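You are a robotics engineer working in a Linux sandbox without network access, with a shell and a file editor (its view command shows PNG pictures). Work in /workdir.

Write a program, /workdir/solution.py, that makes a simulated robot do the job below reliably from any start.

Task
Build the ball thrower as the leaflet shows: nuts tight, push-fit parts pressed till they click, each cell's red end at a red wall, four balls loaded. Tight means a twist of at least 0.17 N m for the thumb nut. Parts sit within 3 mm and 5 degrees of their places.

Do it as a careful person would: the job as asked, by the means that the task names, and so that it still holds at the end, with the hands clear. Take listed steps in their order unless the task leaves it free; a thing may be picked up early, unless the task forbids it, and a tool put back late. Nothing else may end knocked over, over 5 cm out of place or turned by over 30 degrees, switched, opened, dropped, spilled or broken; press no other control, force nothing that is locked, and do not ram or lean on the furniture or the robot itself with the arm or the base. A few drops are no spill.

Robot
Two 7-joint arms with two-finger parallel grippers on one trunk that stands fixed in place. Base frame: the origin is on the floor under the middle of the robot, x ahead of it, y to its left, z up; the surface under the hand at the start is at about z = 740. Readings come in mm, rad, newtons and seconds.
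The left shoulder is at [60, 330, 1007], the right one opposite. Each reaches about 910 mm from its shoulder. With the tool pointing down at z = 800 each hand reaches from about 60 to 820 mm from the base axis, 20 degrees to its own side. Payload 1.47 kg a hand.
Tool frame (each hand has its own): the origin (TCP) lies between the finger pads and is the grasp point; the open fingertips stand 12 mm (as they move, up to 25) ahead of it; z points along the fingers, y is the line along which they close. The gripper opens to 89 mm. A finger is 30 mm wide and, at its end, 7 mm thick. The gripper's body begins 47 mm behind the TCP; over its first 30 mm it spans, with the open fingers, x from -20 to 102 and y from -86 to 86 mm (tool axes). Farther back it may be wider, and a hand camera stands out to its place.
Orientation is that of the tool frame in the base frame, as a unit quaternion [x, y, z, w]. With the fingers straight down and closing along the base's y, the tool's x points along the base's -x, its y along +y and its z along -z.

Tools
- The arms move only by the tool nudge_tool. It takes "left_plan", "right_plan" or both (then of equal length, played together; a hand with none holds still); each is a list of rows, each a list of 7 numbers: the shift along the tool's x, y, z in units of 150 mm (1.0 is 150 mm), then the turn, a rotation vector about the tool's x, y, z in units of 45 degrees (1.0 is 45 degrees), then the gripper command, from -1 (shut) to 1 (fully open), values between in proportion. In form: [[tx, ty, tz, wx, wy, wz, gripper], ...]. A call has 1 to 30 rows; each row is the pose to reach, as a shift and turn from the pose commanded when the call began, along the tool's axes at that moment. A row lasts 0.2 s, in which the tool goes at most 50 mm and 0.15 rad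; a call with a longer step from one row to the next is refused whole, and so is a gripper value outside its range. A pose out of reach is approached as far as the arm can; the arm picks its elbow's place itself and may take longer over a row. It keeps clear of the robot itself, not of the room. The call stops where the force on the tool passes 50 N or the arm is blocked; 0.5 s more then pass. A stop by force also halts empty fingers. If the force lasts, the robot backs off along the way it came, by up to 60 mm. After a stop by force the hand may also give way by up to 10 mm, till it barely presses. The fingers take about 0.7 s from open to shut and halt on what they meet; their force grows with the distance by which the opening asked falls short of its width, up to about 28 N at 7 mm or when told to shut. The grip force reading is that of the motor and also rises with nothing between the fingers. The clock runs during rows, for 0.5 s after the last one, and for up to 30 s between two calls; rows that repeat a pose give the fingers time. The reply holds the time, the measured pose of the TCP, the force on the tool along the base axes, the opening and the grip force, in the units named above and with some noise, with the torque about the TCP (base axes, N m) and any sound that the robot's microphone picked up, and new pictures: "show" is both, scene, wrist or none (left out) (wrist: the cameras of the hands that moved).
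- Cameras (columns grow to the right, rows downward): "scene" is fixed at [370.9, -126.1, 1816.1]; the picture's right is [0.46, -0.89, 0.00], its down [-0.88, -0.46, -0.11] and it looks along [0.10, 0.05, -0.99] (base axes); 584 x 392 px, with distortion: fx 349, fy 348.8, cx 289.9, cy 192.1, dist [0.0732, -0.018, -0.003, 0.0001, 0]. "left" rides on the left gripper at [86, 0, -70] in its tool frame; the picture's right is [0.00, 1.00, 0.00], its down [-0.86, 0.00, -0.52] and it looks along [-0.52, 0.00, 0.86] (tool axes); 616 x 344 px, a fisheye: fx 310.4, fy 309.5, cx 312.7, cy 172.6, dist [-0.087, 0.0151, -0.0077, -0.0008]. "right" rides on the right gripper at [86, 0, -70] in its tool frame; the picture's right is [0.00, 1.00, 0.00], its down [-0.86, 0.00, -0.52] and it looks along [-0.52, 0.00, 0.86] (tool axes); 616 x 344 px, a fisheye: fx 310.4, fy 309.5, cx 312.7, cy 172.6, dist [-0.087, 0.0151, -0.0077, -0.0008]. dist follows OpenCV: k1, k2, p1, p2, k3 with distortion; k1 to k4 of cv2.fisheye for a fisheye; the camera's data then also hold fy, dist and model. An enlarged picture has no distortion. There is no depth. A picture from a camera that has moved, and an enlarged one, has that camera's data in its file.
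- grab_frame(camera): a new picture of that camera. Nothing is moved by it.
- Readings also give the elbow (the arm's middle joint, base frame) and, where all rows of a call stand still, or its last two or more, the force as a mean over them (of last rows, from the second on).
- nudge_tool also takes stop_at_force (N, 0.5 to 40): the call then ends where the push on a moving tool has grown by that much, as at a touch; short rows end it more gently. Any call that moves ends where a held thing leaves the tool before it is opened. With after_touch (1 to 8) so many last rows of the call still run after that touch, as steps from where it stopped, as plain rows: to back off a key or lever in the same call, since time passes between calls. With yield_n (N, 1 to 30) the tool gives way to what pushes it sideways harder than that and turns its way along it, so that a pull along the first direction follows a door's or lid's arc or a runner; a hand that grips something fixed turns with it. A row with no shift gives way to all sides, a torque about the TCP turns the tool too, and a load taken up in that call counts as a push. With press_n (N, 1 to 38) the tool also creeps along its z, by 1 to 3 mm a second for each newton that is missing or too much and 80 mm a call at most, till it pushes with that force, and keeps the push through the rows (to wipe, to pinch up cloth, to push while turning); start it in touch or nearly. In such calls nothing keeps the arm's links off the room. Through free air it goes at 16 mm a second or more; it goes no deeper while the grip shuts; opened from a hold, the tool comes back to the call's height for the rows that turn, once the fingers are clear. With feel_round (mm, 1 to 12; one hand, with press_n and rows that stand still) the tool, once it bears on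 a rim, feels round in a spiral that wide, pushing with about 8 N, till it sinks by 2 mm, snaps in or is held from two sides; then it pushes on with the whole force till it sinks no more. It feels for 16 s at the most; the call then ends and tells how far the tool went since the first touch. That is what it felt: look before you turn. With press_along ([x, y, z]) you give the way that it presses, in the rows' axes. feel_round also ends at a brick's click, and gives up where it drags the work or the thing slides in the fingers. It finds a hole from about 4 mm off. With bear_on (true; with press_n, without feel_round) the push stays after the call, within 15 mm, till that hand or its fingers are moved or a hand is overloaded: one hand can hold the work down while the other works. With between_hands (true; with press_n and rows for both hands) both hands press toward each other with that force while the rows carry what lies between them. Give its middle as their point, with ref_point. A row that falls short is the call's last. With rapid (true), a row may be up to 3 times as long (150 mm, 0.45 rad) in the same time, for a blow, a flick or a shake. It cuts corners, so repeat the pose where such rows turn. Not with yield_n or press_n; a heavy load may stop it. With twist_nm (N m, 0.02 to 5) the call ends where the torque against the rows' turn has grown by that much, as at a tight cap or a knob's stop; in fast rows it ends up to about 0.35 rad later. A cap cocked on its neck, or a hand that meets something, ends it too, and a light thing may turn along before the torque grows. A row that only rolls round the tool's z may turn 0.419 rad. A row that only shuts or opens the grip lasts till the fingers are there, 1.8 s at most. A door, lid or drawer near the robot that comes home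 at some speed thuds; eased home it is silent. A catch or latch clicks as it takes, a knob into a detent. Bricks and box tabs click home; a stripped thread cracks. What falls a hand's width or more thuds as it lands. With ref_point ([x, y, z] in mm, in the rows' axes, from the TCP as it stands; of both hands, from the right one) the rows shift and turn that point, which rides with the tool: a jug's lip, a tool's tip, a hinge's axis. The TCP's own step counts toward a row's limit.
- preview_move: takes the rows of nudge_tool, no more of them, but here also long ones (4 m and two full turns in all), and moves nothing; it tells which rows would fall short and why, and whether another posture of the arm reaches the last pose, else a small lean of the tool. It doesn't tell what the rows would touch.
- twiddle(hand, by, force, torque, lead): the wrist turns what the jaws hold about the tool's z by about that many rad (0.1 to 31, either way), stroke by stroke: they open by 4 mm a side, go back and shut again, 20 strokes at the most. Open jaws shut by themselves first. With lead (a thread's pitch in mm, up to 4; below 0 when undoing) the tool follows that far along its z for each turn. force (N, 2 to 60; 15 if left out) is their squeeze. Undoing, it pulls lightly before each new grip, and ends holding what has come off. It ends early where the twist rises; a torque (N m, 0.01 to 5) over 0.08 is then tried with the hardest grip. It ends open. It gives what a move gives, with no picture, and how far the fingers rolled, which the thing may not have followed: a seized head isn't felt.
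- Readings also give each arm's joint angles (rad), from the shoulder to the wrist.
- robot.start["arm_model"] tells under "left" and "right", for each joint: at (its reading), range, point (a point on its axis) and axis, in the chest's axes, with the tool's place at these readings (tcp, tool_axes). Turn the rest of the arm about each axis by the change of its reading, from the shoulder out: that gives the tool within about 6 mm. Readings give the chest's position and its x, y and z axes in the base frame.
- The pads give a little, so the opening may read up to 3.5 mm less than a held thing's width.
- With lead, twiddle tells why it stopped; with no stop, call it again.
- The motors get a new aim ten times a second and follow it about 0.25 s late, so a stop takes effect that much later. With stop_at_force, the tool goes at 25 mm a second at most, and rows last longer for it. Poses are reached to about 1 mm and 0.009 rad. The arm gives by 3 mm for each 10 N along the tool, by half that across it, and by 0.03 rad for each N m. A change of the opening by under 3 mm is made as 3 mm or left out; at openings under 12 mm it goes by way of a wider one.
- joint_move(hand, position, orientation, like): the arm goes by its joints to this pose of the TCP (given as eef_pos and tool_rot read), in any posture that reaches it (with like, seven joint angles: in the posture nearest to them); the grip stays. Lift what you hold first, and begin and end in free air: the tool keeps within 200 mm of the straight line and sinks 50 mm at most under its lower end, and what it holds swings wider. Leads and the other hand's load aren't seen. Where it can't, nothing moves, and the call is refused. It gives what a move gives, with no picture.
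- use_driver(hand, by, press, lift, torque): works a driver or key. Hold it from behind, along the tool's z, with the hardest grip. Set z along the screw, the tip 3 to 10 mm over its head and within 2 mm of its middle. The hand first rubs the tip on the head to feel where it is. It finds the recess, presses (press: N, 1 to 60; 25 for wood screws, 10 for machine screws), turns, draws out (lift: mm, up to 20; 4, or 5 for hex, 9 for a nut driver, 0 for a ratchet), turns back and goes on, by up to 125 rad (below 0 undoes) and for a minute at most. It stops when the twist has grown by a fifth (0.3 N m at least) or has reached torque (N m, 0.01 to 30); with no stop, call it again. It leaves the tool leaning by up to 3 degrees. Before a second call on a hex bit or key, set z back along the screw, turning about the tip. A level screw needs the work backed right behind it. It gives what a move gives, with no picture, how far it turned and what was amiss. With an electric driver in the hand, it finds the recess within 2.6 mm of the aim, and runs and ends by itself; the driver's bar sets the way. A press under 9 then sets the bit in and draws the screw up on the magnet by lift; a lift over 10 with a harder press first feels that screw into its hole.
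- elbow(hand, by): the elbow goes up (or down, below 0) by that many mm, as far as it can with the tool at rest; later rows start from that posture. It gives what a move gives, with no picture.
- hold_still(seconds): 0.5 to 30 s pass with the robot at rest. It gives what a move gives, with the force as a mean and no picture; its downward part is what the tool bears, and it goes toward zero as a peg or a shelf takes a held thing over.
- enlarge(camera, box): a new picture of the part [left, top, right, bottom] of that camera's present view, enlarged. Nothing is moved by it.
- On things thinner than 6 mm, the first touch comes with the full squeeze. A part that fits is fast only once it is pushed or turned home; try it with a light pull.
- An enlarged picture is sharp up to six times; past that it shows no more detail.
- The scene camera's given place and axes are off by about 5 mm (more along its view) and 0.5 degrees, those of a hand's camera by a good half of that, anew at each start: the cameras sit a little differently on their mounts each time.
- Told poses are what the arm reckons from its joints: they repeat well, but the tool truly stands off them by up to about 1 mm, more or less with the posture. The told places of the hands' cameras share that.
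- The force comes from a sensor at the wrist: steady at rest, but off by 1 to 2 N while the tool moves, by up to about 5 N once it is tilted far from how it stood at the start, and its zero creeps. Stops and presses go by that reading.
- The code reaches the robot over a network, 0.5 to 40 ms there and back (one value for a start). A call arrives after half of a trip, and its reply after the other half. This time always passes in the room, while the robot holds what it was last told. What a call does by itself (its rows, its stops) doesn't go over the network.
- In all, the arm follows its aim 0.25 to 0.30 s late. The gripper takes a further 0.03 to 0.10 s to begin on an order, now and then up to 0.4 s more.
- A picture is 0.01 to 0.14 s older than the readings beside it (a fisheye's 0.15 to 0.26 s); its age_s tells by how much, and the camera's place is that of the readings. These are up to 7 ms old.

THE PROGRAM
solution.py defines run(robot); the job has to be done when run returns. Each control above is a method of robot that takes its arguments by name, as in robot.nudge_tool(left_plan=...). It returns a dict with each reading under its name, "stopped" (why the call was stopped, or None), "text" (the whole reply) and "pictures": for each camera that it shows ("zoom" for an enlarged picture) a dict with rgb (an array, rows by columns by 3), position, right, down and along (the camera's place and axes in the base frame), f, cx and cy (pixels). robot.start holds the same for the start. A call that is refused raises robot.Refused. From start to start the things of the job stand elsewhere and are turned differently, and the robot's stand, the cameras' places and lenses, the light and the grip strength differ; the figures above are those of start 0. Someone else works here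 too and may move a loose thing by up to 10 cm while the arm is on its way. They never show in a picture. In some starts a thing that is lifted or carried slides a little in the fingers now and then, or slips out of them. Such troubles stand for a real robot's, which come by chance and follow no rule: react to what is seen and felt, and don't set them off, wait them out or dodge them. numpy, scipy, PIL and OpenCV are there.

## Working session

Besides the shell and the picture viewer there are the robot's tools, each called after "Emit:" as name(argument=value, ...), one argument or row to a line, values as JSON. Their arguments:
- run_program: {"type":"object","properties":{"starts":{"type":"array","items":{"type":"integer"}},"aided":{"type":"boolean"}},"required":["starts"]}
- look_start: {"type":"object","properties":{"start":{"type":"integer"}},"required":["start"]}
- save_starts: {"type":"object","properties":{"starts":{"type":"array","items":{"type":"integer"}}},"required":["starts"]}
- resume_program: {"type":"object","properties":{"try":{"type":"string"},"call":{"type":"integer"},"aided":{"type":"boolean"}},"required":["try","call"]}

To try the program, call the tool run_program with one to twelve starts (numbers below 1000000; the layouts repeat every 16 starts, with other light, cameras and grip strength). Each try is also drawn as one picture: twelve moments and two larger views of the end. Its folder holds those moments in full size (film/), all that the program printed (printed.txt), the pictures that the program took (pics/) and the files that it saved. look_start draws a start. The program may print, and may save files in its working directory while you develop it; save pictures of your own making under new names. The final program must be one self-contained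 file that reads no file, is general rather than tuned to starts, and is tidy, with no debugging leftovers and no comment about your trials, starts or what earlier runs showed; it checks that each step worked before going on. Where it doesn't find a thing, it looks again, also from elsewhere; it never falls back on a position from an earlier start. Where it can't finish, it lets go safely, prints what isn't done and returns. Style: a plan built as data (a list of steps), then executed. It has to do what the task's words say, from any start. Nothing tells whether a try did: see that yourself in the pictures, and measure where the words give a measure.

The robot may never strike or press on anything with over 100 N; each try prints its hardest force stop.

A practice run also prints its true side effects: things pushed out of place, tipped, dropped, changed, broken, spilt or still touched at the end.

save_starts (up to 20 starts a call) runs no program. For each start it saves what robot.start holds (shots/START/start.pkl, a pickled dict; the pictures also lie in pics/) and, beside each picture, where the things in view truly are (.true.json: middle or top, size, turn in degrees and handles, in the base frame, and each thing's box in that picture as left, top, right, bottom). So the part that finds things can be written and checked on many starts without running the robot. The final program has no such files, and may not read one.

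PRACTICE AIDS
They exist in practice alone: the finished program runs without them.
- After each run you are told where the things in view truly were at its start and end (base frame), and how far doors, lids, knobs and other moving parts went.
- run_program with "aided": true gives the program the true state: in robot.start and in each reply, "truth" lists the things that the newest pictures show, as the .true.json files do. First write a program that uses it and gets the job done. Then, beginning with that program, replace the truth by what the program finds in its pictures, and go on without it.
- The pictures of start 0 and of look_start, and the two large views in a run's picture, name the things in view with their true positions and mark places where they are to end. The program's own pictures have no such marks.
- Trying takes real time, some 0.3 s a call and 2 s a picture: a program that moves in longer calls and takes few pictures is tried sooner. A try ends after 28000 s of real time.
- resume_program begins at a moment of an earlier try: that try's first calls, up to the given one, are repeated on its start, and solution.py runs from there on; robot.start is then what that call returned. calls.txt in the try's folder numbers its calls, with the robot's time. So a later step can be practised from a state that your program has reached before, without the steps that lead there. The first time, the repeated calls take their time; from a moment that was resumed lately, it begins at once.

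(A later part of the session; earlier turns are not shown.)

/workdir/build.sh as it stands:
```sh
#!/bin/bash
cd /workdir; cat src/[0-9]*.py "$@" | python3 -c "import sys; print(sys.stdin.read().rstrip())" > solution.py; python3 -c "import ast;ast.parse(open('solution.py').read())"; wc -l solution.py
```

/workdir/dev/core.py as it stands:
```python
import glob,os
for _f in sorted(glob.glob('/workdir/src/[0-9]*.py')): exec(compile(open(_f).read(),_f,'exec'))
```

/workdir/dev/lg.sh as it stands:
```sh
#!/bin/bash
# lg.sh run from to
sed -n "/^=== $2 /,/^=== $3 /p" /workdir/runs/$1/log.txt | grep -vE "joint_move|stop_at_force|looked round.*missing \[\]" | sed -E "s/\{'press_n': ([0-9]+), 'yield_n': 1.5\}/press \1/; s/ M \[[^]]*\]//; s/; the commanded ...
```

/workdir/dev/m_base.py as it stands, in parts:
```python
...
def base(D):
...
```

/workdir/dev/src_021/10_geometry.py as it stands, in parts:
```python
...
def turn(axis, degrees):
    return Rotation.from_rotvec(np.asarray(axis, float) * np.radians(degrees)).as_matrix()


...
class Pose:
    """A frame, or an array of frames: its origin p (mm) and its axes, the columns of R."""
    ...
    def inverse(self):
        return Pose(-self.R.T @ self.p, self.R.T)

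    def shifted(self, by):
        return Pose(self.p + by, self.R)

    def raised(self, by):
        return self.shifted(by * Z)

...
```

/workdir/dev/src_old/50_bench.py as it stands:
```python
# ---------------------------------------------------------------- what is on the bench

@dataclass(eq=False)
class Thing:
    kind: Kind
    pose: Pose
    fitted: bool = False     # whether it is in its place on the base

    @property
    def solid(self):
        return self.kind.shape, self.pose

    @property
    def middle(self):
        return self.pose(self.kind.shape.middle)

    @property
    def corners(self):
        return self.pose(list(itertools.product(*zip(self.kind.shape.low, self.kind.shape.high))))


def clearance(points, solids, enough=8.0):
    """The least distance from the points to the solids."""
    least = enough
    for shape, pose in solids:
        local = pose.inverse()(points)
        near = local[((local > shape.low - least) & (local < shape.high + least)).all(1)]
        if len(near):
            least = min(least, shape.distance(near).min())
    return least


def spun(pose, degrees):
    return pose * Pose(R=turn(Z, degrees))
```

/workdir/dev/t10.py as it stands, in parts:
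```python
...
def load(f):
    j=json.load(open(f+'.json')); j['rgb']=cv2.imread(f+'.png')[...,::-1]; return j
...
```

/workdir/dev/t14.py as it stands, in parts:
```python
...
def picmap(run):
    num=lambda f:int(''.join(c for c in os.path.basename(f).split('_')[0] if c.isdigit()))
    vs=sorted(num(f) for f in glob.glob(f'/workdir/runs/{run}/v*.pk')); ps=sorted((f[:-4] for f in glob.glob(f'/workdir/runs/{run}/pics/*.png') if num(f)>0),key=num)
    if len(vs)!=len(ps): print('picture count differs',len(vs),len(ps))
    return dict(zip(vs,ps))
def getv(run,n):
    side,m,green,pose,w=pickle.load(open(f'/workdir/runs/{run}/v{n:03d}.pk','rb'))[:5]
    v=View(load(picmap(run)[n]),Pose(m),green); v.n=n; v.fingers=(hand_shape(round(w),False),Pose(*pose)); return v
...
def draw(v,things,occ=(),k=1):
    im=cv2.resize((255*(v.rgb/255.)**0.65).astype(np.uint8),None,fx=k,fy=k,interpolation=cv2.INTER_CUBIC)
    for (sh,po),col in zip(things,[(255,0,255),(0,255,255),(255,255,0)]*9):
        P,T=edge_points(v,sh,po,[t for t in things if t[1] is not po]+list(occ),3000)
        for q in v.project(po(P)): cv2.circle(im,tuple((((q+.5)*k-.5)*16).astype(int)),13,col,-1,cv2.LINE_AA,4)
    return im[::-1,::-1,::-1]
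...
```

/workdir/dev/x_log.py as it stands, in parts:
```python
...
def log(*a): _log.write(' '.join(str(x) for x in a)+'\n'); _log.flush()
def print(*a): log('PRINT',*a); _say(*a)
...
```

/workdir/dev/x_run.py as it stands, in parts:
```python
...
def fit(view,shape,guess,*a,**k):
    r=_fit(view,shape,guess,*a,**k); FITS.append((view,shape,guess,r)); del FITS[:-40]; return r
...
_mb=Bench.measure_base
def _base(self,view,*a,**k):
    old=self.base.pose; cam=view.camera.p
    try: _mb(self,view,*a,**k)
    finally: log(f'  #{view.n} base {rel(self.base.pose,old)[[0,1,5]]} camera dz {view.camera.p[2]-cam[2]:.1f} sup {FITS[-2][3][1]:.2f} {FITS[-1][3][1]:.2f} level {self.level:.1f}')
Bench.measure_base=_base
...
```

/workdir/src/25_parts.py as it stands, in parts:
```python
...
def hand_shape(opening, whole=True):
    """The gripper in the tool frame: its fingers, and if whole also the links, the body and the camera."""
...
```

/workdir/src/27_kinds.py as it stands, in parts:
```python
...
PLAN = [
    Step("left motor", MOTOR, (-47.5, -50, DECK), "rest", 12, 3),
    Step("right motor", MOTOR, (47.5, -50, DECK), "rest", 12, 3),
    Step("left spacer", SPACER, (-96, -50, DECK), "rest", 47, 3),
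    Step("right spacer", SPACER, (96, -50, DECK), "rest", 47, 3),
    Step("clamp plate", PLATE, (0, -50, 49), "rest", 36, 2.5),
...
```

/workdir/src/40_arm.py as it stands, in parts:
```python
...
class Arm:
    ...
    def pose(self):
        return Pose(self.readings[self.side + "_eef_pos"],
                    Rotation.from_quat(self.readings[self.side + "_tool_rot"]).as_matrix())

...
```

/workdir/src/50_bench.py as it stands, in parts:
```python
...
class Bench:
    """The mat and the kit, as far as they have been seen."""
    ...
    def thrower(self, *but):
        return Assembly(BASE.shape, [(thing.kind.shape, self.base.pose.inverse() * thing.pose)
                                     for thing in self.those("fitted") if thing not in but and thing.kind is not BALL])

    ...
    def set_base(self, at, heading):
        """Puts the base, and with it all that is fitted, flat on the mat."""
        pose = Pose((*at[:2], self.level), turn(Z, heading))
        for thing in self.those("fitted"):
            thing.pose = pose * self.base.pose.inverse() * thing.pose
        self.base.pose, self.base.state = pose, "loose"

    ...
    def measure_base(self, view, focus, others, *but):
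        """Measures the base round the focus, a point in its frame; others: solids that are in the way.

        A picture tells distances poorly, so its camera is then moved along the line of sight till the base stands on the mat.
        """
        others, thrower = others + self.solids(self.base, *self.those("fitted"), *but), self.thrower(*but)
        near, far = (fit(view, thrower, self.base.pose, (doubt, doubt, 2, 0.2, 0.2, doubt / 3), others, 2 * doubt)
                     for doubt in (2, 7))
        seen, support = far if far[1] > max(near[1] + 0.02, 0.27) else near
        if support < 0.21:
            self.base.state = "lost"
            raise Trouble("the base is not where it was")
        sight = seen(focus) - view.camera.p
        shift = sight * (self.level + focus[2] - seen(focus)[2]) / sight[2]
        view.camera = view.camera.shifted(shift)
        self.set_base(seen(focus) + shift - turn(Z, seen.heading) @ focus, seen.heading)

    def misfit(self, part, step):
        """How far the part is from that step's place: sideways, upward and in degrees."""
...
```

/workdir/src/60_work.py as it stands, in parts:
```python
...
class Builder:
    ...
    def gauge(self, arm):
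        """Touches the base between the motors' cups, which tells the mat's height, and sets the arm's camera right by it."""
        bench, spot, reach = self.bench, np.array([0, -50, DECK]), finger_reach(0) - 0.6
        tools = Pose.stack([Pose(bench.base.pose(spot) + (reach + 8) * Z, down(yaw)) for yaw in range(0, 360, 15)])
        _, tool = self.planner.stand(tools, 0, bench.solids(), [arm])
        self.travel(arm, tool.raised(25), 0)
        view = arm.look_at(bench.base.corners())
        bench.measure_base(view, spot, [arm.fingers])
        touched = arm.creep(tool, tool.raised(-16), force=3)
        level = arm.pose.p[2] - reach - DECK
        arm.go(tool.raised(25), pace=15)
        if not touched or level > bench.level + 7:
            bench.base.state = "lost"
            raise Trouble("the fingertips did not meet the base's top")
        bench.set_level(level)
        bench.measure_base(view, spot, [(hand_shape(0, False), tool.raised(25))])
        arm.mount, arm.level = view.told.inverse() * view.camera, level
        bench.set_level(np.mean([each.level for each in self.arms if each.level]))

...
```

View /tmp/o.png

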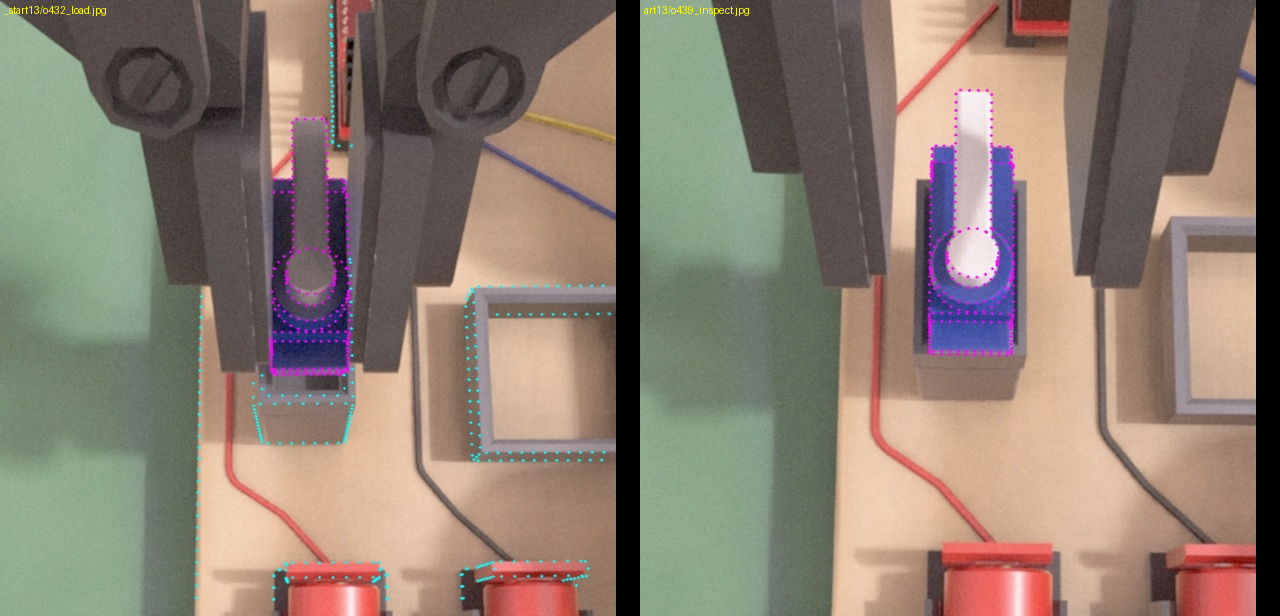

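```bash
cd /workdir; cat dev/t10.py | head -40; ls runs/023_start13/pics | head -8; ls runs/023_start13/v*.pk | wc -l; ls runs/023_start13/pics/*.png | wc -l; ls runs/022_start13/pics/*.png | wc -l; grep -h " base \[" runs/022_start6/log.txt runs/022_start13/log.txt runs/023_start13/log.txt | awk '{for(i=1;i<=NF;i++) if($i=="dz") print $(i+1)}' | python3 -c "
import sys,numpy as np
a=np.array([float(x) for x in sys.stdin]); print(len(a),np.percentile(a,[1,5,25,50,75,95,99]))"
```

```text
import sys,pickle,json,time
sys.path.insert(0,'/workdir/dev')
exec(open('/workdir/dev/core.py').read())
np.set_printoptions(precision=2,suppress=True,linewidth=200)
KN={'base':BASE,'plate':PLATE,'motor':MOTOR,'spacer':SPACER,'nut':NUT,'wheel':WHEEL,'cell':CELL,'board':BOARD,'knob':KNOB,'servo':SERVO,'feeder':FEEDER,'tube':TUBE,'ball':BALL}
LAY=[('base',0,0,0,0),('plate',170,35.5,10,90),('motor',-170,5.5,0,0),('motor',-230,5.5,0,0),('spacer',-170,-59,0,0),('spacer',-225,-59,0,0),('nut',-289,-54,0,0),('nut',-349,-54,0,0),
('wheel',245,155.5,0,0),('wheel',335,155.5,0,0),('cell',330,0.4,9.2,0),('cell',330,-54.6,9.2,0),('board',255,15.3,0,0),('knob',255,77.3,0,0),('servo',245,-54.6,0,0),('feeder',-175.3,84.5,0,0),('tube',-86.4,164,0,0)]+[('ball',x,y,20,0) for x in(-250,-320) for y in (85,155)]
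def truth(i):
    T={}
    for c in ['scene','left','right']:
        for t in json.load(open(f'/workdir/shots/{i%16}/pics/000_{c}.true.json'))['things']: T.setdefault(t['name'],set()).add(tuple(t['centre']))
    b=np.array(list(T['thrower base'])[0]); b[2]=748
    w=np.mean(list(T['flywheel']),0); n=np.mean(list(T['thumb nut']),0); d=w-n
    yaw=np.degrees(np.arctan2(d[1],d[0])-np.arctan2(155.5+54,290+319))
    O=Pose(b,turn(Z,yaw))
    return [(KN[n],O*Pose((x,y,z),turn(Z,a)@(turn(Y,90) if n=='cell' else np.eye(3)))) for n,x,y,z,a in LAY]
def load(f):
    j=json.load(open(f+'.json')); j['rgb']=cv2.imread(f+'.png')[...,::-1]; return j
if __name__=='__main__':
    for k in KN.values(): print(k.name,[R[2] for R in rests(k)])
    rows=[]
    for s,c in ((96,'left'),(64,'right'),(9,'right')):
        v=View(pickle.load(open(f'/workdir/shots/{s}/start.pkl','rb'))['pictures'][c]); print(v.mat)
        ims=[v.rgb[...,::-1]]+[np.repeat(((v.gain(c)+1)*127).astype(np.uint8)[...,None],3,2) for c in range(1,12)]
        rows+=[np.hstack(ims[:6]),np.hstack(ims[6:])]
    cv2.imwrite('/tmp/o.png',cv2.resize(np.vstack(rows),None,fx=.52,fy=.52,interpolation=cv2.INTER_AREA))
362_zoom.json
362_zoom.png
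367_left.json
367_left.png
368_zoom.json
368_zoom.png
371_zoom.json
371_zoom.png
73
74
103
102 [-3.395 -2.185 -0.5    0.     0.5    1.1    2.097]
```

```bash
cd /workdir; dev/lg.sh 022_start6 0 9 150 | grep -E "===|gauged|base \[|load moved|inserted|PRINT|GONE" | grep -vE "base \[.*dz -?0\.[0-9]" | head -80
```

```text
=== 0 left motor after call 44 t=46.2 real 133
 #48 base [-0.57 -0.53 -0. ] camera dz 1.1 sup 0.47 0.47 level 747.8
 gauged right level 747.8 mount [2.16 1.08 2.34]
 gauged left level 748.5 mount [ 1.55 -0.19 -1.13]
 #64 load moved [ 0.17 0.11 0.18 0.02 -0.14 -0.02] sup [0.62] w 24.0
 inserted True clicked False off [0.21 0.18 0.2 0.02 0.29 0.11]
=== 1 right motor after call 70 t=93.8 real 235
 #80 load moved [ 0.29 0.14 0.16 0.18 -0.05 -0.01] sup [0.6] w 24.4
 inserted True clicked False off [-0.2 0.34 -0.39 0.14 0.06 0. ]
=== 2 left spacer after call 86 t=122.2 real 300
 #96 load moved [ 0.04 0.49 0.13 -0.11 -0.05 -0.01] sup [0.43] w 14.7
 inserted True clicked False off [-0.62 0.57 -0.19 0.3 0.11 0.11]
=== 3 right spacer after call 102 t=147.5 real 359
 #112 load moved [ 0.14 -0.52 -0.05 -0.73 0.1 -0.05] sup [0.5] w 14.3
 inserted True clicked False off [ 0.16 0.48 -0.33 0.17 -0.07 -0.1 ]
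=== 4 clamp plate after call 118 t=176.2 real 420
 #126 load moved [ 0.93 0.61 -0.87 0.05 -0.02 -0.09] sup [0.52, 0.68] w 42.0
 inserted True clicked False off [-0.91 0.4 0.46 -0.3 -0.21 -0.25]
=== 5 left thumb nut after call 132 t=200.3 real 476
 #142 load moved [-0.08 -0.1 1.01 0.42 0.34 -0. ] sup [0.58, 0.79] w 23.1
 inserted True clicked False off [ 0.23 0.02 5.42 -0.04 0.04 -0. ]
 #148 base [ 0.95 -0.54 0.28] camera dz 1.5 sup 0.53 0.53 level 748.2
 #152 base [-1.41 -0.44 -0.29] camera dz -2.2 sup 0.45 0.51 level 748.2
 #159 base [0.8 0.35 0. ] camera dz -1.6 sup 0.44 0.46 level 748.2
 #166 base [ 1.07 -0.39 0.39] camera dz -1.9 sup 0.48 0.46 level 748.2
 #173 base [0.16 0.09 0.01] camera dz -1.6 sup 0.47 0.48 level 748.2
 #194 base [-0.28 -0.8 0.3 ] camera dz -1.3 sup 0.45 0.45 level 748.2
 #201 base [0.17 0.02 0.22] camera dz -1.5 sup 0.47 0.47 level 748.2
=== 6 right thumb nut after call 209 t=314.8 real 761
 #212 GONE thumb nut [-291.34 -46.59 0.33]
PRINT right thumb nut: the thumb nut is not where it was
 #223 base [ 1.35 1.88 -0.5 ] camera dz -1.3 sup 0.42 0.39 level 748.2
 #223 load moved [-0.82 -0.42 0.77 0.53 0.4 -0. ] sup [0.59, 0.72] w 24.9
 inserted True clicked False off [ 0.04 -0.6 5.14 0.04 -0.24 -0. ]
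=== 7 left flywheel after call 286 t=438.9 real 1041
 #295 load moved [ 0.03 0.36 0.25 -0.14 0.05 0.13] sup [0.6] w 47.5
 inserted True clicked True off [ 1.72 -1.21 -3.12 -0.74 -0.04 -0.4 ]
=== 8 right flywheel after call 302 t=471.5 real 1116
 #312 base [-0.7 -0.07 0.09] camera dz 1.1 sup 0.44 0.44 level 748.2
 #312 load moved [ 0.46 0.28 -0.88 0.2 -0.02 1.46] sup [0.5, 0.64] w 47.3
 inserted True clicked True off [ 0.97 -1.59 -1.79 -0.57 -0.35 0. ]
=== 9 front cell after call 320 t=501.7 real 1189
```

```bash
cd /workdir; sed -i 's/    if len(vs)!=len(ps): print/    if len(ps)==len(vs)+1: ps=ps[1:]\n    if len(vs)!=len(ps): print/' dev/t14.py; cat > dev/t21.py <<'E'
exec(open('/workdir/dev/t14.py').read())
import re
def bench_of(run,k):
    S=pickle.load(open(f'/workdir/runs/{run}/state{k:02d}.pk','rb')); be=Bench(); P=lambda p:None if p is None else Pose(*p)
    be.level=S['level']; be.bare=np.unpackbits(S['bare'])[:be.bare.size].reshape(be.bare.shape)>0; be.mat,be.mat_size=P(S['mat'][0]),S['mat'][1]
    for t,(s,p,f,k,h) in zip(be.things,S['things']): t.state,t.pose,t.flat,t.step,t.home=s,P(p),f,None if k is None else PLAN[k],h
    return be,S
def getv2(run,n,S):
    v=getv(run,n); side=pickle.load(open(f'/workdir/runs/{run}/v{n:03d}.pk','rb'))[0]
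    v.side=side; return v
def base_views(run):
    k=None; out=[]
    for l in open(f'/workdir/runs/{run}/log.txt'):
        m=re.match(r'=== (\d+)',l)
        if m: k=int(m[1])
        m=re.match(r' +#(\d+) base .*dz (\S+)',l)
        if m: out.append((k,int(m[1]),float(m[2])))
    return out
if sys.argv[0].endswith('t21.py'):
  for run in sys.argv[1:]:
    for k,n,dz in base_views(run):
        if abs(dz)<1.3 or not os.path.exists(f'/workdir/runs/{run}/state{k+1:02d}.pk'): continue
        be,S=bench_of(run,k+1); v=getv(run,n); part=next(t for t in be.things if t.step is PLAN[k])
        th=be.thrower(part); others=[v.fingers,part.solid,(part.kind.shape,part.pose.raised(PLAN[k].entry+9))]; out=[]; f=np.array(PLAN[k].place)
        for sz in (2,0.5,0.1):
            for d in (2,7):
                p,s=fit(v,th,be.base.pose,(d,d,sz,.2,.2,d/3),others,2*d); q=be.base.pose.inverse()(p(f))-f
                out.append(f'[{q[0]:5.1f}{q[1]:5.1f}{q[2]:5.1f}] {s:.2f}')
        print(run[4:],k,n,f'{dz:4.1f}',*out)
E
export OMP_NUM_THREADS=1; python3 dev/t21.py 023_start13 022_start13 022_start6
```

```text
start13 10 378 -3.4 [  1.8  2.1  3.4] 0.54 [  1.8  2.1  3.4] 0.55 [  1.3  1.9  2.4] 0.43 [  1.3  1.9  2.4] 0.43 [  0.5  1.5  0.5] 0.28 [  0.4  1.4  0.3] 0.28
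start13 13 432 -3.9 [ -3.6  3.0  3.9] 0.39 [ -3.6  2.9  4.3] 0.37 [ -3.5  3.0  1.8] 0.35 [ -3.5  3.0  1.9] 0.35 [ -3.2  2.3  0.3] 0.29 [ -3.5  2.9  0.5] 0.28
start13 13 439 -2.9 [ -0.9  0.0  2.8] 0.43 [ -0.9  0.0  2.9] 0.45 [ -0.8 -0.2 -0.2] 0.37 [ -0.8  0.2  1.8] 0.37 [ -0.3 -0.3  0.1] 0.34 [ -0.3 -0.3  0.1] 0.35
start13 0 39  2.2 [ -2.7  1.5 -1.7] 0.36 [ -2.7  1.7 -1.8] 0.35 [ -2.9  0.1 -0.3] 0.34 [ -2.9  0.2 -0.5] 0.35 [ -2.9 -0.3  0.4] 0.33 [ -2.9 -0.3  0.6] 0.34
start13 1 71 -1.3 [  0.3  0.7  1.6] 0.42 [  0.1  1.3  1.2] 0.36 [  0.1  1.4  1.2] 0.39 [  0.1  1.3  1.2] 0.36 [ -0.8  2.5  0.3] 0.28 [ -1.3  1.9  0.4] 0.29
start13 3 106 -2.7 [  0.9 -0.7  2.8] 0.45 [  0.9 -0.7  2.8] 0.45 [  0.7 -0.6  2.5] 0.41 [  0.8 -0.4  2.3] 0.37 [  0.4  1.2  0.5] 0.36 [  0.3  1.3  0.2] 0.37
start13 3 114 -2.5 [  1.1 -1.0  2.5] 0.65 [  1.1 -1.1  2.6] 0.64 [  1.1 -1.0  2.5] 0.65 [  1.1 -1.0  2.5] 0.64 [  0.9 -0.9  1.5] 0.59 [  0.9 -0.9  1.5] 0.58
start13 7 299  2.1 [  0.1  0.3 -0.9] 0.41 [  0.1  0.3 -0.9] 0.41 [  0.2  0.5 -1.2] 0.36 [  0.1  0.3 -0.7] 0.41 [ -0.0 -0.1  0.8] 0.37 [  0.0  0.0  0.5] 0.34
start13 7 306  1.8 [  0.7  0.3 -1.2] 0.43 [  0.8  0.4 -1.6] 0.42 [  0.7  0.3 -1.2] 0.44 [  0.7  0.3 -1.2] 0.42 [  0.6  0.2 -0.7] 0.41 [  0.7  0.2 -1.0] 0.42
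start6 5 148  1.5 [ -0.7  3.8 -0.2] 0.54 [ -0.7  4.4 -1.5] 0.53 [ -0.7  4.4 -1.4] 0.53 [ -0.7  3.7  0.3] 0.53 [ -0.8  3.8  0.1] 0.51 [ -0.7  3.8  0.1] 0.52
start6 5 152 -2.2 [ -3.3  3.0  2.2] 0.51 [ -3.3  3.0  2.2] 0.51 [ -2.7  3.7  0.8] 0.45 [ -1.6  4.4 -1.0] 0.43 [ -2.6  3.7  0.7] 0.45 [ -2.6  3.7  0.7] 0.45
start6 5 159 -1.6 [ -2.5  3.6  1.7] 0.45 [ -2.5  3.6  1.7] 0.45 [ -2.4  3.6  1.6] 0.44 [ -0.9  4.3 -0.6] 0.41 [ -0.9  4.3 -0.6] 0.40 [ -1.0  4.2 -0.5] 0.38
start6 5 166 -1.9 [ -1.3  2.5  2.0] 0.46 [ -1.3  2.5  1.9] 0.45 [  0.2  3.2 -0.2] 0.40 [  0.6  3.3  0.1] 0.45 [  0.4  3.2 -0.3] 0.36 [  0.6  3.3  0.1] 0.45
start6 5 173 -1.6 [ -0.9  2.6  1.6] 0.47 [ -0.8  2.5  1.6] 0.48 [ -0.8  2.5  1.6] 0.49 [ -0.8  2.5  1.6] 0.48 [  0.7  3.3 -0.7] 0.40 [  0.7  3.4 -0.7] 0.40
start6 5 194 -1.3 [ -0.6 -0.4  1.3] 0.44 [ -0.7 -0.4  1.3] 0.44 [ -0.6 -0.4  1.3] 0.44 [  0.4  0.3 -0.6] 0.40 [  0.8  0.4 -0.8] 0.36 [  0.3  0.5 -0.3] 0.37
start6 5 201 -1.5 [ -0.5 -0.8  1.5] 0.46 [ -0.5 -0.8  1.5] 0.46 [ -0.5 -0.7  1.5] 0.45 [  0.7  0.2 -0.4] 0.37 [  0.4  0.1 -0.1] 0.39 [  0.4 -0.0 -0.1] 0.39
start6 6 223 -1.3 [  1.7  3.5  3.8] 0.12 [  2.1 10.4  1.1] 0.36 [  1.5  2.9  0.3] 0.09 [  2.0 10.3  1.4] 0.39 [  1.5  3.2 -0.1] 0.10 [  2.1 10.4  1.0] 0.36
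```

```bash
cd /workdir; cat > dev/t22.py <<'E'
exec(open('/workdir/dev/t21.py').read())
ims=[]
for run,k,n in (('023_start13',10,378),('022_start13',3,114),('023_start13',13,432)):
    be,S=bench_of(run,k+1); v=getv(run,n); part=next(t for t in be.things if t.step is PLAN[k])
    th=be.thrower(part); others=[v.fingers,part.solid,(part.kind.shape,part.pose.raised(PLAN[k].entry+9))]; f=np.array(PLAN[k].place)
    j=json.load(open(picmap(run)[n]+'.json')); print({a:b for a,b in j.items() if a in('age_s','f','position')})
    for sp in ((7,7,4,.2,.2,2),(7,7,4,1,1,2),(7,7,.1,1,1,2)):
        p,s=fit(v,th,be.base.pose,sp,others,14); q=be.base.pose.inverse()(p(f))-f
        print(n,q,np.degrees(Rotation.from_matrix(be.base.pose.R.T@p.R).as_rotvec()),round(s,2))
        if sp[3]==.2 or sp[2]==.1: ims.append(cv2.resize(draw(v,[(th,p)],others),(600,600)))
cv2.imwrite('/tmp/o.png',np.vstack([np.hstack(ims[0::2]),np.hstack(ims[1::2])]))
E
export OMP_NUM_THREADS=1; python3 dev/t22.py
```

```text
{'position': [698.2, 22.1, 895.3], 'f': 684.3, 'age_s': 0.207}
378 [1.77 2.12 3.43] [ 0.69 -0.28 -0.61] 0.55
378 [1.77 2.11 3.46] [ 0.77 -0.26 -0.62] 0.55
378 [1.29 1.93 3.22] [ 1.69  0.88 -0.48] 0.36
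{'position': [527.9, -119.5, 908.4], 'f': 1277.9, 'age_s': 0.192}
114 [ 1.09 -1.05  2.56] [ 0.47 -0.22  0.01] 0.66
114 [ 1.1  -1.04  2.57] [ 0.49 -0.23  0.01] 0.65
114 [ 0.86 -0.87  1.45] [-0.1  -0.8   0.16] 0.59
{'position': [710.9, 83.4, 947.0], 'f': 851.4, 'age_s': 0.228}
432 [-3.63  2.92  4.33] [0.22 0.21 0.77] 0.38
432 [-3.71  2.69  4.62] [0.85 0.47 1.09] 0.37
432 [-3.37  2.61  1.71] [1.6  0.91 0.87] 0.36
```

View /tmp/o.png

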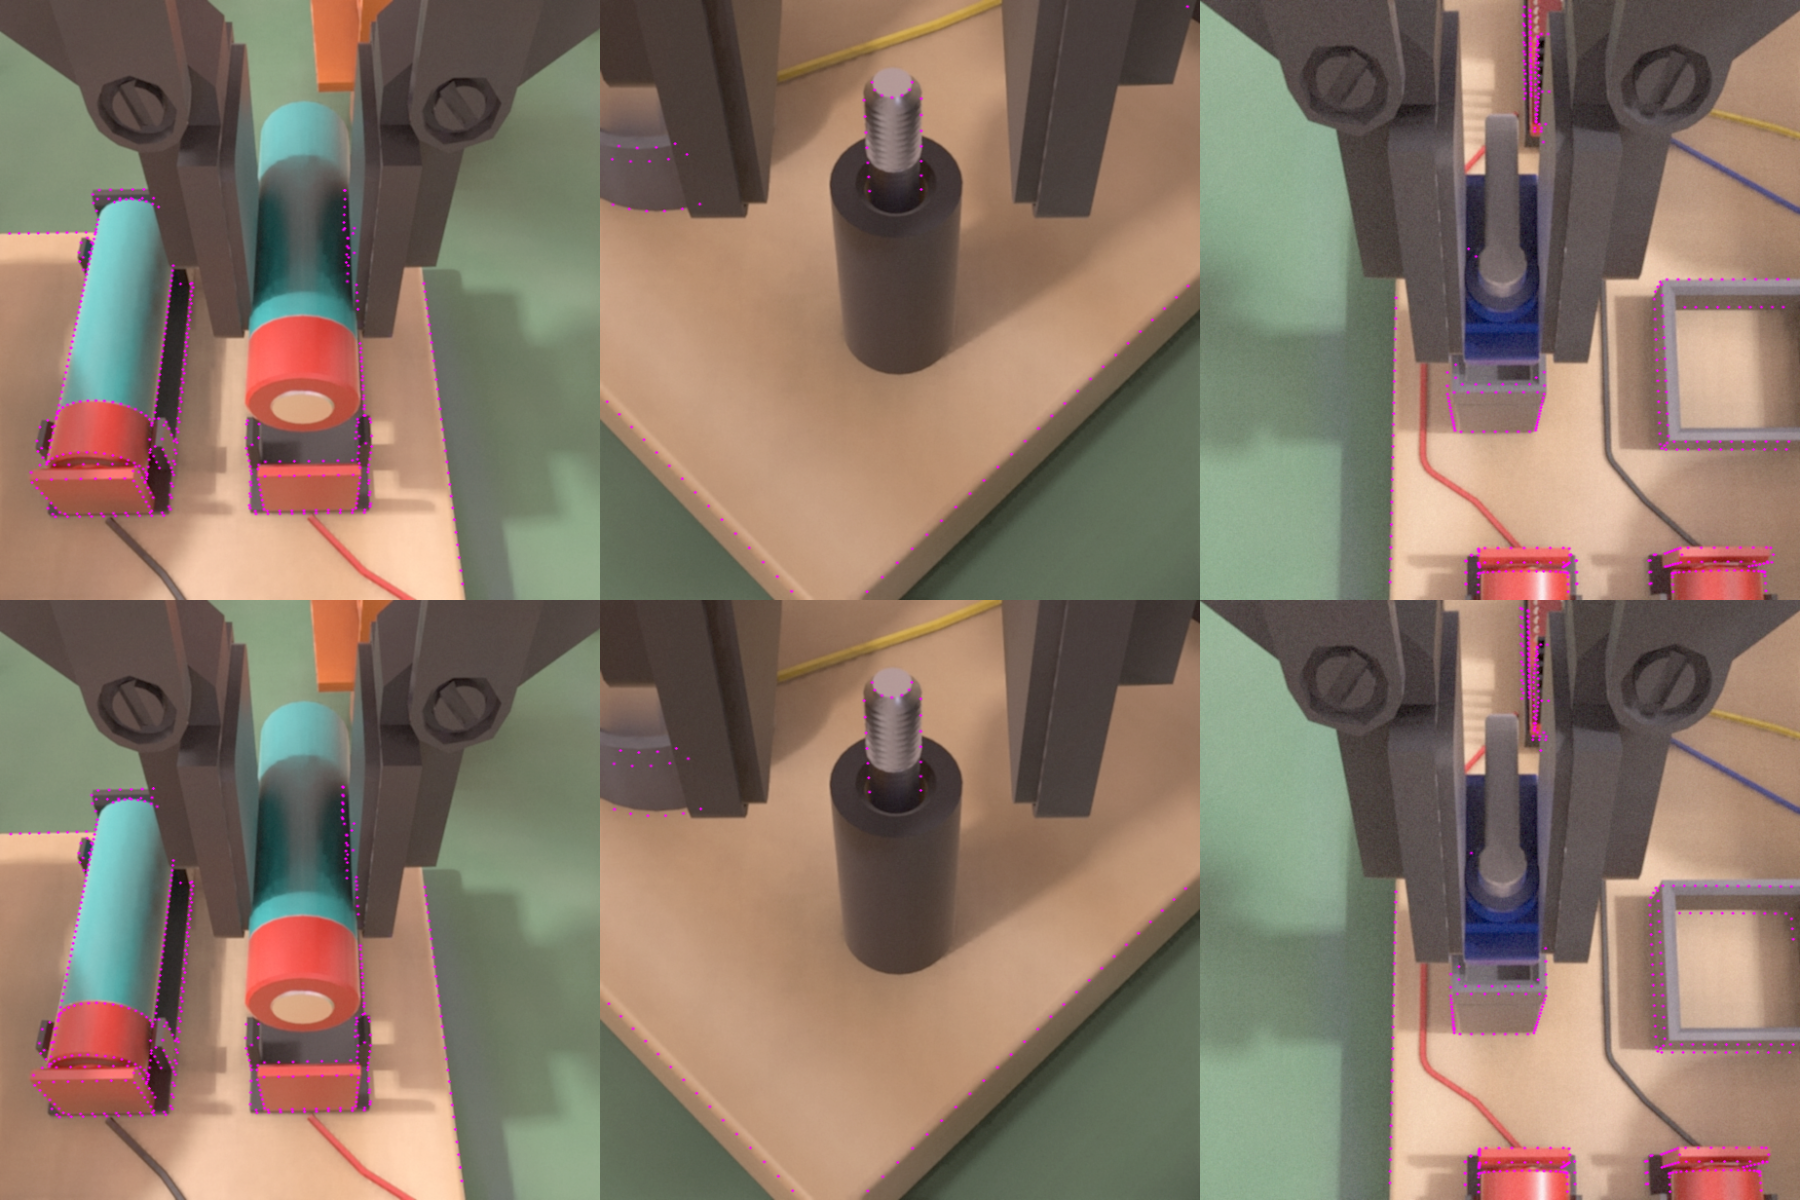

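```bash
cd /workdir; python3 - <<'E'
p='src/50_bench.py'; s=open(p).read()
s=s.replace("""        A picture tells distances poorly, so its camera is then moved along the line of sight till the base stands on the mat.
""","""        A picture tells distances poorly, so the base is moved along the line of sight onto the mat. Returns that shift.
""")
s=s.replace("""        view.camera = view.camera.shifted(shift)
        self.set_base(seen(focus) + shift - turn(Z, seen.heading) @ focus, seen.heading)
""","""        self.set_base(seen(focus) + shift - turn(Z, seen.heading) @ focus, seen.heading)
        return shift
""")
open(p,'w').write(s)
p='src/60_work.py'; s=open(p).read()
s=s.replace("""        bench.measure_base(view, spot, [(hand_shape(0, False), tool.raised(25))])
        arm.mount, arm.level = view.told.inverse() * view.camera, level
""","""        shift = bench.measure_base(view, spot, [(hand_shape(0, False), tool.raised(25))])
        arm.mount, arm.level = view.told.inverse() * view.camera.shifted(shift), level
""")
open(p,'w').write(s)
p='dev/x_log.py'; s=open(p).read()
s=s.replace("""    old=self.base.pose; cam=view.camera.p
    try: _mb(self,view,*a,**k)
""","""    old=self.base.pose; sh=np.zeros(3)
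    try: sh=_mb(self,view,*a,**k); return sh
""").replace("camera dz {view.camera.p[2]-cam[2]:.1f}","camera dz {sh[2]:.1f}")
open(p,'w').write(s)
E
./build.sh dev/x_log.py dev/x_run.py
```

```text
2114 solution.py
```

Emit:
run_program(
  starts=[1,4],
)

```text
start 1: the program crashed; ended at 47 s after 43 calls; force stops 0; side effects: none; picture: runs/024_start1/film.png
truly, at the start (base frame, mm): thrower base middle [606.0, 25.0, 781.0], turned -90.0 degrees; clamp plate middle [642.0, -145.0, 760.0], turned 0.0 degrees; motor middle [610.0, 195.0, 781.0], turned -90.0 degrees; spacer middle [545.0, 195.0, 764.0], turned -90.0 degrees; motor middle [610.0, 255.0, 781.0], turned -90.0 degrees; spacer middle [545.0, 250.0, 764.0], turned -90.0 degrees; practice ball middle [689.0, 345.0, 768.0], turned -90.0 degrees; practice ball middle [690.0, 275.0, 768.0], turned -90.0 degrees; practice ball middle [759.0, 346.0, 768.0], turned -90.0 degrees; practice ball middle [760.0, 276.0, 768.0], turned -90.0 degrees; thumb nut middle [550.0, 315.0, 755.0], turned -90.0 degrees; flywheel middle [762.0, -219.0, 759.0], turned -90.0 degrees; lithium cell middle [552.0, -305.0, 757.0], turned -90.0 degrees; thumb nut middle [549.0, 375.0, 755.0], turned -90.0 degrees; flywheel middle [762.0, -309.0, 759.0], turned -90.0 degrees; lithium cell middle [607.0, -305.0, 757.0], turned -90.0 degrees
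truly, at the end (base frame, mm): thrower base middle [606.0, 25.0, 781.0], turned -90.0 degrees; clamp plate middle [642.0, -145.0, 760.0], turned 0.0 degrees; motor middle [610.0, 195.0, 781.0], turned -90.0 degrees; spacer middle [545.0, 195.0, 764.0], turned -90.0 degrees; motor middle [610.0, 255.0, 781.0], turned -90.0 degrees; spacer middle [545.0, 250.0, 764.0], turned -90.0 degrees; practice ball middle [689.0, 345.0, 768.0], turned -90.0 degrees; practice ball middle [690.0, 275.0, 768.0], turned -90.0 degrees; practice ball middle [759.0, 346.0, 768.0], turned -90.0 degrees; practice ball middle [760.0, 276.0, 768.0], turned -90.0 degrees; thumb nut middle [550.0, 315.0, 755.0], turned -90.0 degrees; flywheel middle [762.0, -219.0, 759.0], turned -90.0 degrees; lithium cell middle [552.0, -305.0, 757.0], turned -90.0 degrees; thumb nut middle [549.0, 375.0, 755.0], turned -90.0 degrees; flywheel middle [762.0, -309.0, 759.0], turned -90.0 degrees; lithium cell middle [607.0, -305.0, 757.0], turned -90.0 degrees
Traceback (most recent call last):
  File "solution.py", line 2109, in run
    try: b.build(PLAN[first:LAST])
         ~~~~~~~^^^^^^^^^^^^^^^^^^
  File "solution.py", line 1973, in build
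    self.carry_out(step)
    ~~~~~~~~~~~~~~^^^^^^
  File "solution.py", line 1999, in new
    t=time.process_time(); r=old(self,*a,**k)
                             ~~~^^^^^^^^^^^^^
  File "solution.py", line 1960, in carry_out
    self.advance(step, patient=attempt < 4)
    ~~~~~~~~~~~~^^^^^^^^^^^^^^^^^^^^^^^^^^^
  File "solution.py", line 1932, in advance
    self.gauge(arm)
    ~~~~~~~~~~^^^^^
  File "solution.py", line 1999, in new
    t=time.process_time(); r=old(self,*a,**k)
                             ~~~^^^^^^^^^^^^^
  File "solution.py", line 1646, in gauge
    arm.mount, arm.level = view.told.inverse() * view.camera.shifted(shift), level
                                                 ~~~~~~~~~~~~~~~~~~~^^^^^^^
  File "solution.py", line 59, in shifted
    return Pose(self.p + by, self.R)
                ~~~~~~~^~~~
TypeError: unsupported operand type(s) for +: 'float' and 'NoneType'

start 4: the program crashed; ended at 64 s after 56 calls; force stops 0; side effects: none; picture: runs/024_start4/film.png
truly, at the start (base frame, mm): thrower base middle [612.0, -89.0, 781.0], turned -86.0 degrees; clamp plate middle [658.0, -257.0, 760.0], turned 4.0 degrees; motor middle [606.0, 81.0, 781.0], turned -86.0 degrees; spacer middle [541.0, 76.0, 764.0], turned -86.0 degrees; motor middle [603.0, 140.0, 781.0], turned -86.0 degrees; spacer middle [538.0, 131.0, 764.0], turned -86.0 degrees; practice ball middle [677.0, 235.0, 768.0], turned -86.0 degrees; practice ball middle [681.0, 166.0, 768.0], turned -86.0 degrees; practice ball middle [747.0, 240.0, 768.0], turned -86.0 degrees; practice ball middle [751.0, 170.0, 768.0], turned -86.0 degrees; thumb nut middle [539.0, 197.0, 755.0], turned -86.0 degrees; flywheel middle [782.0, -324.0, 759.0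], turned -86.0 degrees; lithium cell middle [578.0, -422.0, 757.0], turned -86.0 degrees; thumb nut middle [535.0, 256.0, 755.0], turned -86.0 degrees; flywheel middle [788.0, -414.0, 759.0], turned -86.0 degrees; lithium cell middle [633.0, -419.0, 757.0], turned -86.0 degrees
truly, at the end (base frame, mm): thrower base middle [612.0, -89.0, 781.0], turned -86.0 degrees; clamp plate middle [658.0, -257.0, 760.0], turned 4.0 degrees; motor middle [606.0, 81.0, 781.0], turned -86.0 degrees; spacer middle [541.0, 76.0, 764.0], turned -86.0 degrees; motor middle [603.0, 140.0, 781.0], turned -86.0 degrees; spacer middle [538.0, 131.0, 764.0], turned -86.0 degrees; practice ball middle [677.0, 235.0, 768.0], turned -86.0 degrees; practice ball middle [681.0, 166.0, 768.0], turned -86.0 degrees; practice ball middle [747.0, 240.0, 768.0], turned -86.0 degrees; practice ball middle [751.0, 170.0, 768.0], turned -86.0 degrees; thumb nut middle [539.0, 197.0, 755.0], turned -86.0 degrees; flywheel middle [782.0, -324.0, 759.0], turned -86.0 degrees; lithium cell middle [578.0, -422.0, 757.0], turned -86.0 degrees; thumb nut middle [535.0, 256.0, 755.0], turned -86.0 degrees; flywheel middle [788.0, -414.0, 759.0], turned -86.0 degrees; lithium cell middle [633.0, -419.0, 757.0], turned -86.0 degrees
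Traceback (most recent call last):
  File "solution.py", line 2109, in run
    try: b.build(PLAN[first:LAST])
         ~~~~~~~^^^^^^^^^^^^^^^^^^
  File "solution.py", line 1973, in build
    self.carry_out(step)
    ~~~~~~~~~~~~~~^^^^^^
  File "solution.py", line 1999, in new
    t=time.process_time(); r=old(self,*a,**k)
                             ~~~^^^^^^^^^^^^^
  File "solution.py", line 1960, in carry_out
    self.advance(step, patient=attempt < 4)
    ~~~~~~~~~~~~^^^^^^^^^^^^^^^^^^^^^^^^^^^
  File "solution.py", line 1932, in advance
    self.gauge(arm)
    ~~~~~~~~~~^^^^^
  File "solution.py", line 1999, in new
    t=time.process_time(); r=old(self,*a,**k)
                             ~~~^^^^^^^^^^^^^
  File "solution.py", line 1646, in gauge
    arm.mount, arm.level = view.told.inverse() * view.camera.shifted(shift), level
                                                 ~~~~~~~~~~~~~~~~~~~^^^^^^^
  File "solution.py", line 59, in shifted
    return Pose(self.p + by, self.R)
                ~~~~~~~^~~~
TypeError: unsupported operand type(s) for +: 'float' and 'NoneType'
```

```bash
cd /workdir; grep -n -A5 "^def _base" dev/x_log.py; grep -n -B3 -A3 "return shift" src/50_bench.py; grep -n "shift" src/50_bench.py
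```

```text
159-        sight = seen(focus) - view.camera.p
160-        shift = sight * (self.level + focus[2] - seen(focus)[2]) / sight[2]
161-        self.set_base(seen(focus) + shift - turn(Z, seen.heading) @ focus, seen.heading)
162:        return shift
163-
164-    def misfit(self, part, step):
165-        """How far the part is from that step's place: sideways, upward and in degrees."""
150:        A picture tells distances poorly, so the base is moved along the line of sight onto the mat. Returns that shift.
160:        shift = sight * (self.level + focus[2] - seen(focus)[2]) / sight[2]
161:        self.set_base(seen(focus) + shift - turn(Z, seen.heading) @ focus, seen.heading)
162:        return shift
```

```bash
cd /workdir; python3 - <<'E'
p='dev/x_run.py'; s=open(p).read()
a="""    old=self.base.pose; cam=view.camera.p
    try: _mb(self,view,*a,**k)
"""
assert a in s
s=s.replace(a,"""    old=self.base.pose; sh=np.zeros(3)
    try: sh=_mb(self,view,*a,**k); return sh
""").replace("camera dz {view.camera.p[2]-cam[2]:.1f}","camera dz {sh[2]:.1f}")
open(p,'w').write(s)
E
grep -n -A4 "^def _base" dev/x_run.py; ./build.sh dev/x_log.py dev/x_run.py
```

```text
27:def _base(self,view,*a,**k):
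28-    old=self.base.pose; sh=np.zeros(3)
29-    try: sh=_mb(self,view,*a,**k); return sh
30-    finally: log(f'  #{view.n} base {rel(self.base.pose,old)[[0,1,5]]} camera dz {sh[2]:.1f} sup {FITS[-2][3][1]:.2f} {FITS[-1][3][1]:.2f} level {self.level:.1f}')
31-Bench.measure_base=_base
2114 solution.py
```

Emit:
run_program(
  starts=[1,4],
)

```text
start 1: the program ran to its end; ended at 887 s after 571 calls; force stops 0; side effects: none; picture: runs/025_start1/film.png
truly, at the start (base frame, mm): thrower base middle [606.0, 25.0, 781.0], turned -90.0 degrees; clamp plate middle [642.0, -145.0, 760.0], turned 0.0 degrees; motor middle [610.0, 195.0, 781.0], turned -90.0 degrees; spacer middle [545.0, 195.0, 764.0], turned -90.0 degrees; motor middle [610.0, 255.0, 781.0], turned -90.0 degrees; spacer middle [545.0, 250.0, 764.0], turned -90.0 degrees; practice ball middle [689.0, 345.0, 768.0], turned -90.0 degrees; practice ball middle [690.0, 275.0, 768.0], turned -90.0 degrees; practice ball middle [759.0, 346.0, 768.0], turned -90.0 degrees; practice ball middle [760.0, 276.0, 768.0], turned -90.0 degrees; thumb nut middle [550.0, 315.0, 755.0], turned -90.0 degrees; flywheel middle [762.0, -219.0, 759.0], turned -90.0 degrees; lithium cell middle [552.0, -305.0, 757.0], turned -90.0 degrees; thumb nut middle [549.0, 375.0, 755.0], turned -90.0 degrees; flywheel middle [762.0, -309.0, 759.0], turned -90.0 degrees; lithium cell middle [607.0, -305.0, 757.0], turned -90.0 degrees
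truly, at the end (base frame, mm): thrower base middle [600.0, 24.0, 781.0], turned -90.0 degrees; clamp plate middle [550.0, 25.0, 800.0], turned 90.0 degrees; motor middle [549.0, 71.0, 799.0], turned -95.0 degrees; spacer middle [550.0, -72.0, 782.0], turned -110.0 degrees; motor middle [550.0, -23.0, 799.0], turned -158.0 degrees; spacer middle [550.0, 120.0, 782.0], turned -100.0 degrees; practice ball middle [608.0, 23.0, 826.0], turned -72.0 degrees; practice ball middle [605.0, 26.0, 865.0], turned 146.0 degrees; practice ball middle [606.0, 23.0, 904.0], turned -152.0 degrees; practice ball middle [605.0, 26.0, 943.0], turned -108.0 degrees; thumb nut middle [550.0, -72.0, 810.0], turned -152.0 degrees; flywheel middle [550.0, -23.0, 826.0], turned -84.0 degrees; lithium cell middle [616.0, 102.0, 777.0], turned -91.0 degrees; thumb nut middle [550.0, 120.0, 810.0], turned -153.0 degrees; flywheel middle [549.0, 71.0, 826.0], turned -71.0 degrees; lithium cell middle [656.0, 103.0, 777.0], turned -90.0 degrees
right motor: the left hand did not arrive (stopped in row 5 (left hand): the held thing left the tool; the commanded pose is now the measured one)
clamp plate: neither hand can take the clamp plate to its seat
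front cell: the left hand did not arrive (stopped in row 10 (left hand): the held thing left the tool; the commanded pose is now the measured one)
knob: neither hand can take the knob to its seat
The thrower is built and loaded.

start 4: the program ran to its end; ended at 868 s after 538 calls; force stops 0; side effects: none; picture: runs/025_start4/film.png
truly, at the start (base frame, mm): thrower base middle [612.0, -89.0, 781.0], turned -86.0 degrees; clamp plate middle [658.0, -257.0, 760.0], turned 4.0 degrees; motor middle [606.0, 81.0, 781.0], turned -86.0 degrees; spacer middle [541.0, 76.0, 764.0], turned -86.0 degrees; motor middle [603.0, 140.0, 781.0], turned -86.0 degrees; spacer middle [538.0, 131.0, 764.0], turned -86.0 degrees; practice ball middle [677.0, 235.0, 768.0], turned -86.0 degrees; practice ball middle [681.0, 166.0, 768.0], turned -86.0 degrees; practice ball middle [747.0, 240.0, 768.0], turned -86.0 degrees; practice ball middle [751.0, 170.0, 768.0], turned -86.0 degrees; thumb nut middle [539.0, 197.0, 755.0], turned -86.0 degrees; flywheel middle [782.0, -324.0, 759.0], turned -86.0 degrees; lithium cell middle [578.0, -422.0, 757.0], turned -86.0 degrees; thumb nut middle [535.0, 256.0, 755.0], turned -86.0 degrees; flywheel middle [788.0, -414.0, 759.0], turned -86.0 degrees; lithium cell middle [633.0, -419.0, 757.0], turned -86.0 degrees
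truly, at the end (base frame, mm): thrower base middle [607.0, -90.0, 781.0], turned -87.0 degrees; clamp plate middle [557.0, -91.0, 800.0], turned 93.0 degrees; motor middle [558.0, -139.0, 799.0], turned -110.0 degrees; spacer middle [561.0, -187.0, 782.0], turned -125.0 degrees; motor middle [554.0, -44.0, 799.0], turned -90.0 degrees; spacer middle [552.0, 5.0, 782.0], turned -103.0 degrees; practice ball middle [613.0, -91.0, 826.0], turned -25.0 degrees; practice ball middle [613.0, -88.0, 866.0], turned -43.0 degrees; practice ball middle [612.0, -90.0, 906.0], turned -75.0 degrees; practice ball middle [613.0, -88.0, 946.0], turned -47.0 degrees; thumb nut middle [561.0, -188.0, 810.0], turned -151.0 degrees; flywheel middle [554.0, -44.0, 826.0], turned -87.0 degrees; lithium cell middle [619.0, -11.0, 777.0], turned -87.0 degrees; thumb nut middle [552.0, 4.0, 810.0], turned -141.0 degrees; flywheel middle [558.0, -139.0, 826.0], turned -93.0 degrees; lithium cell middle [659.0, -9.0, 777.0], turned -87.0 degrees
The thrower is built and loaded.
```

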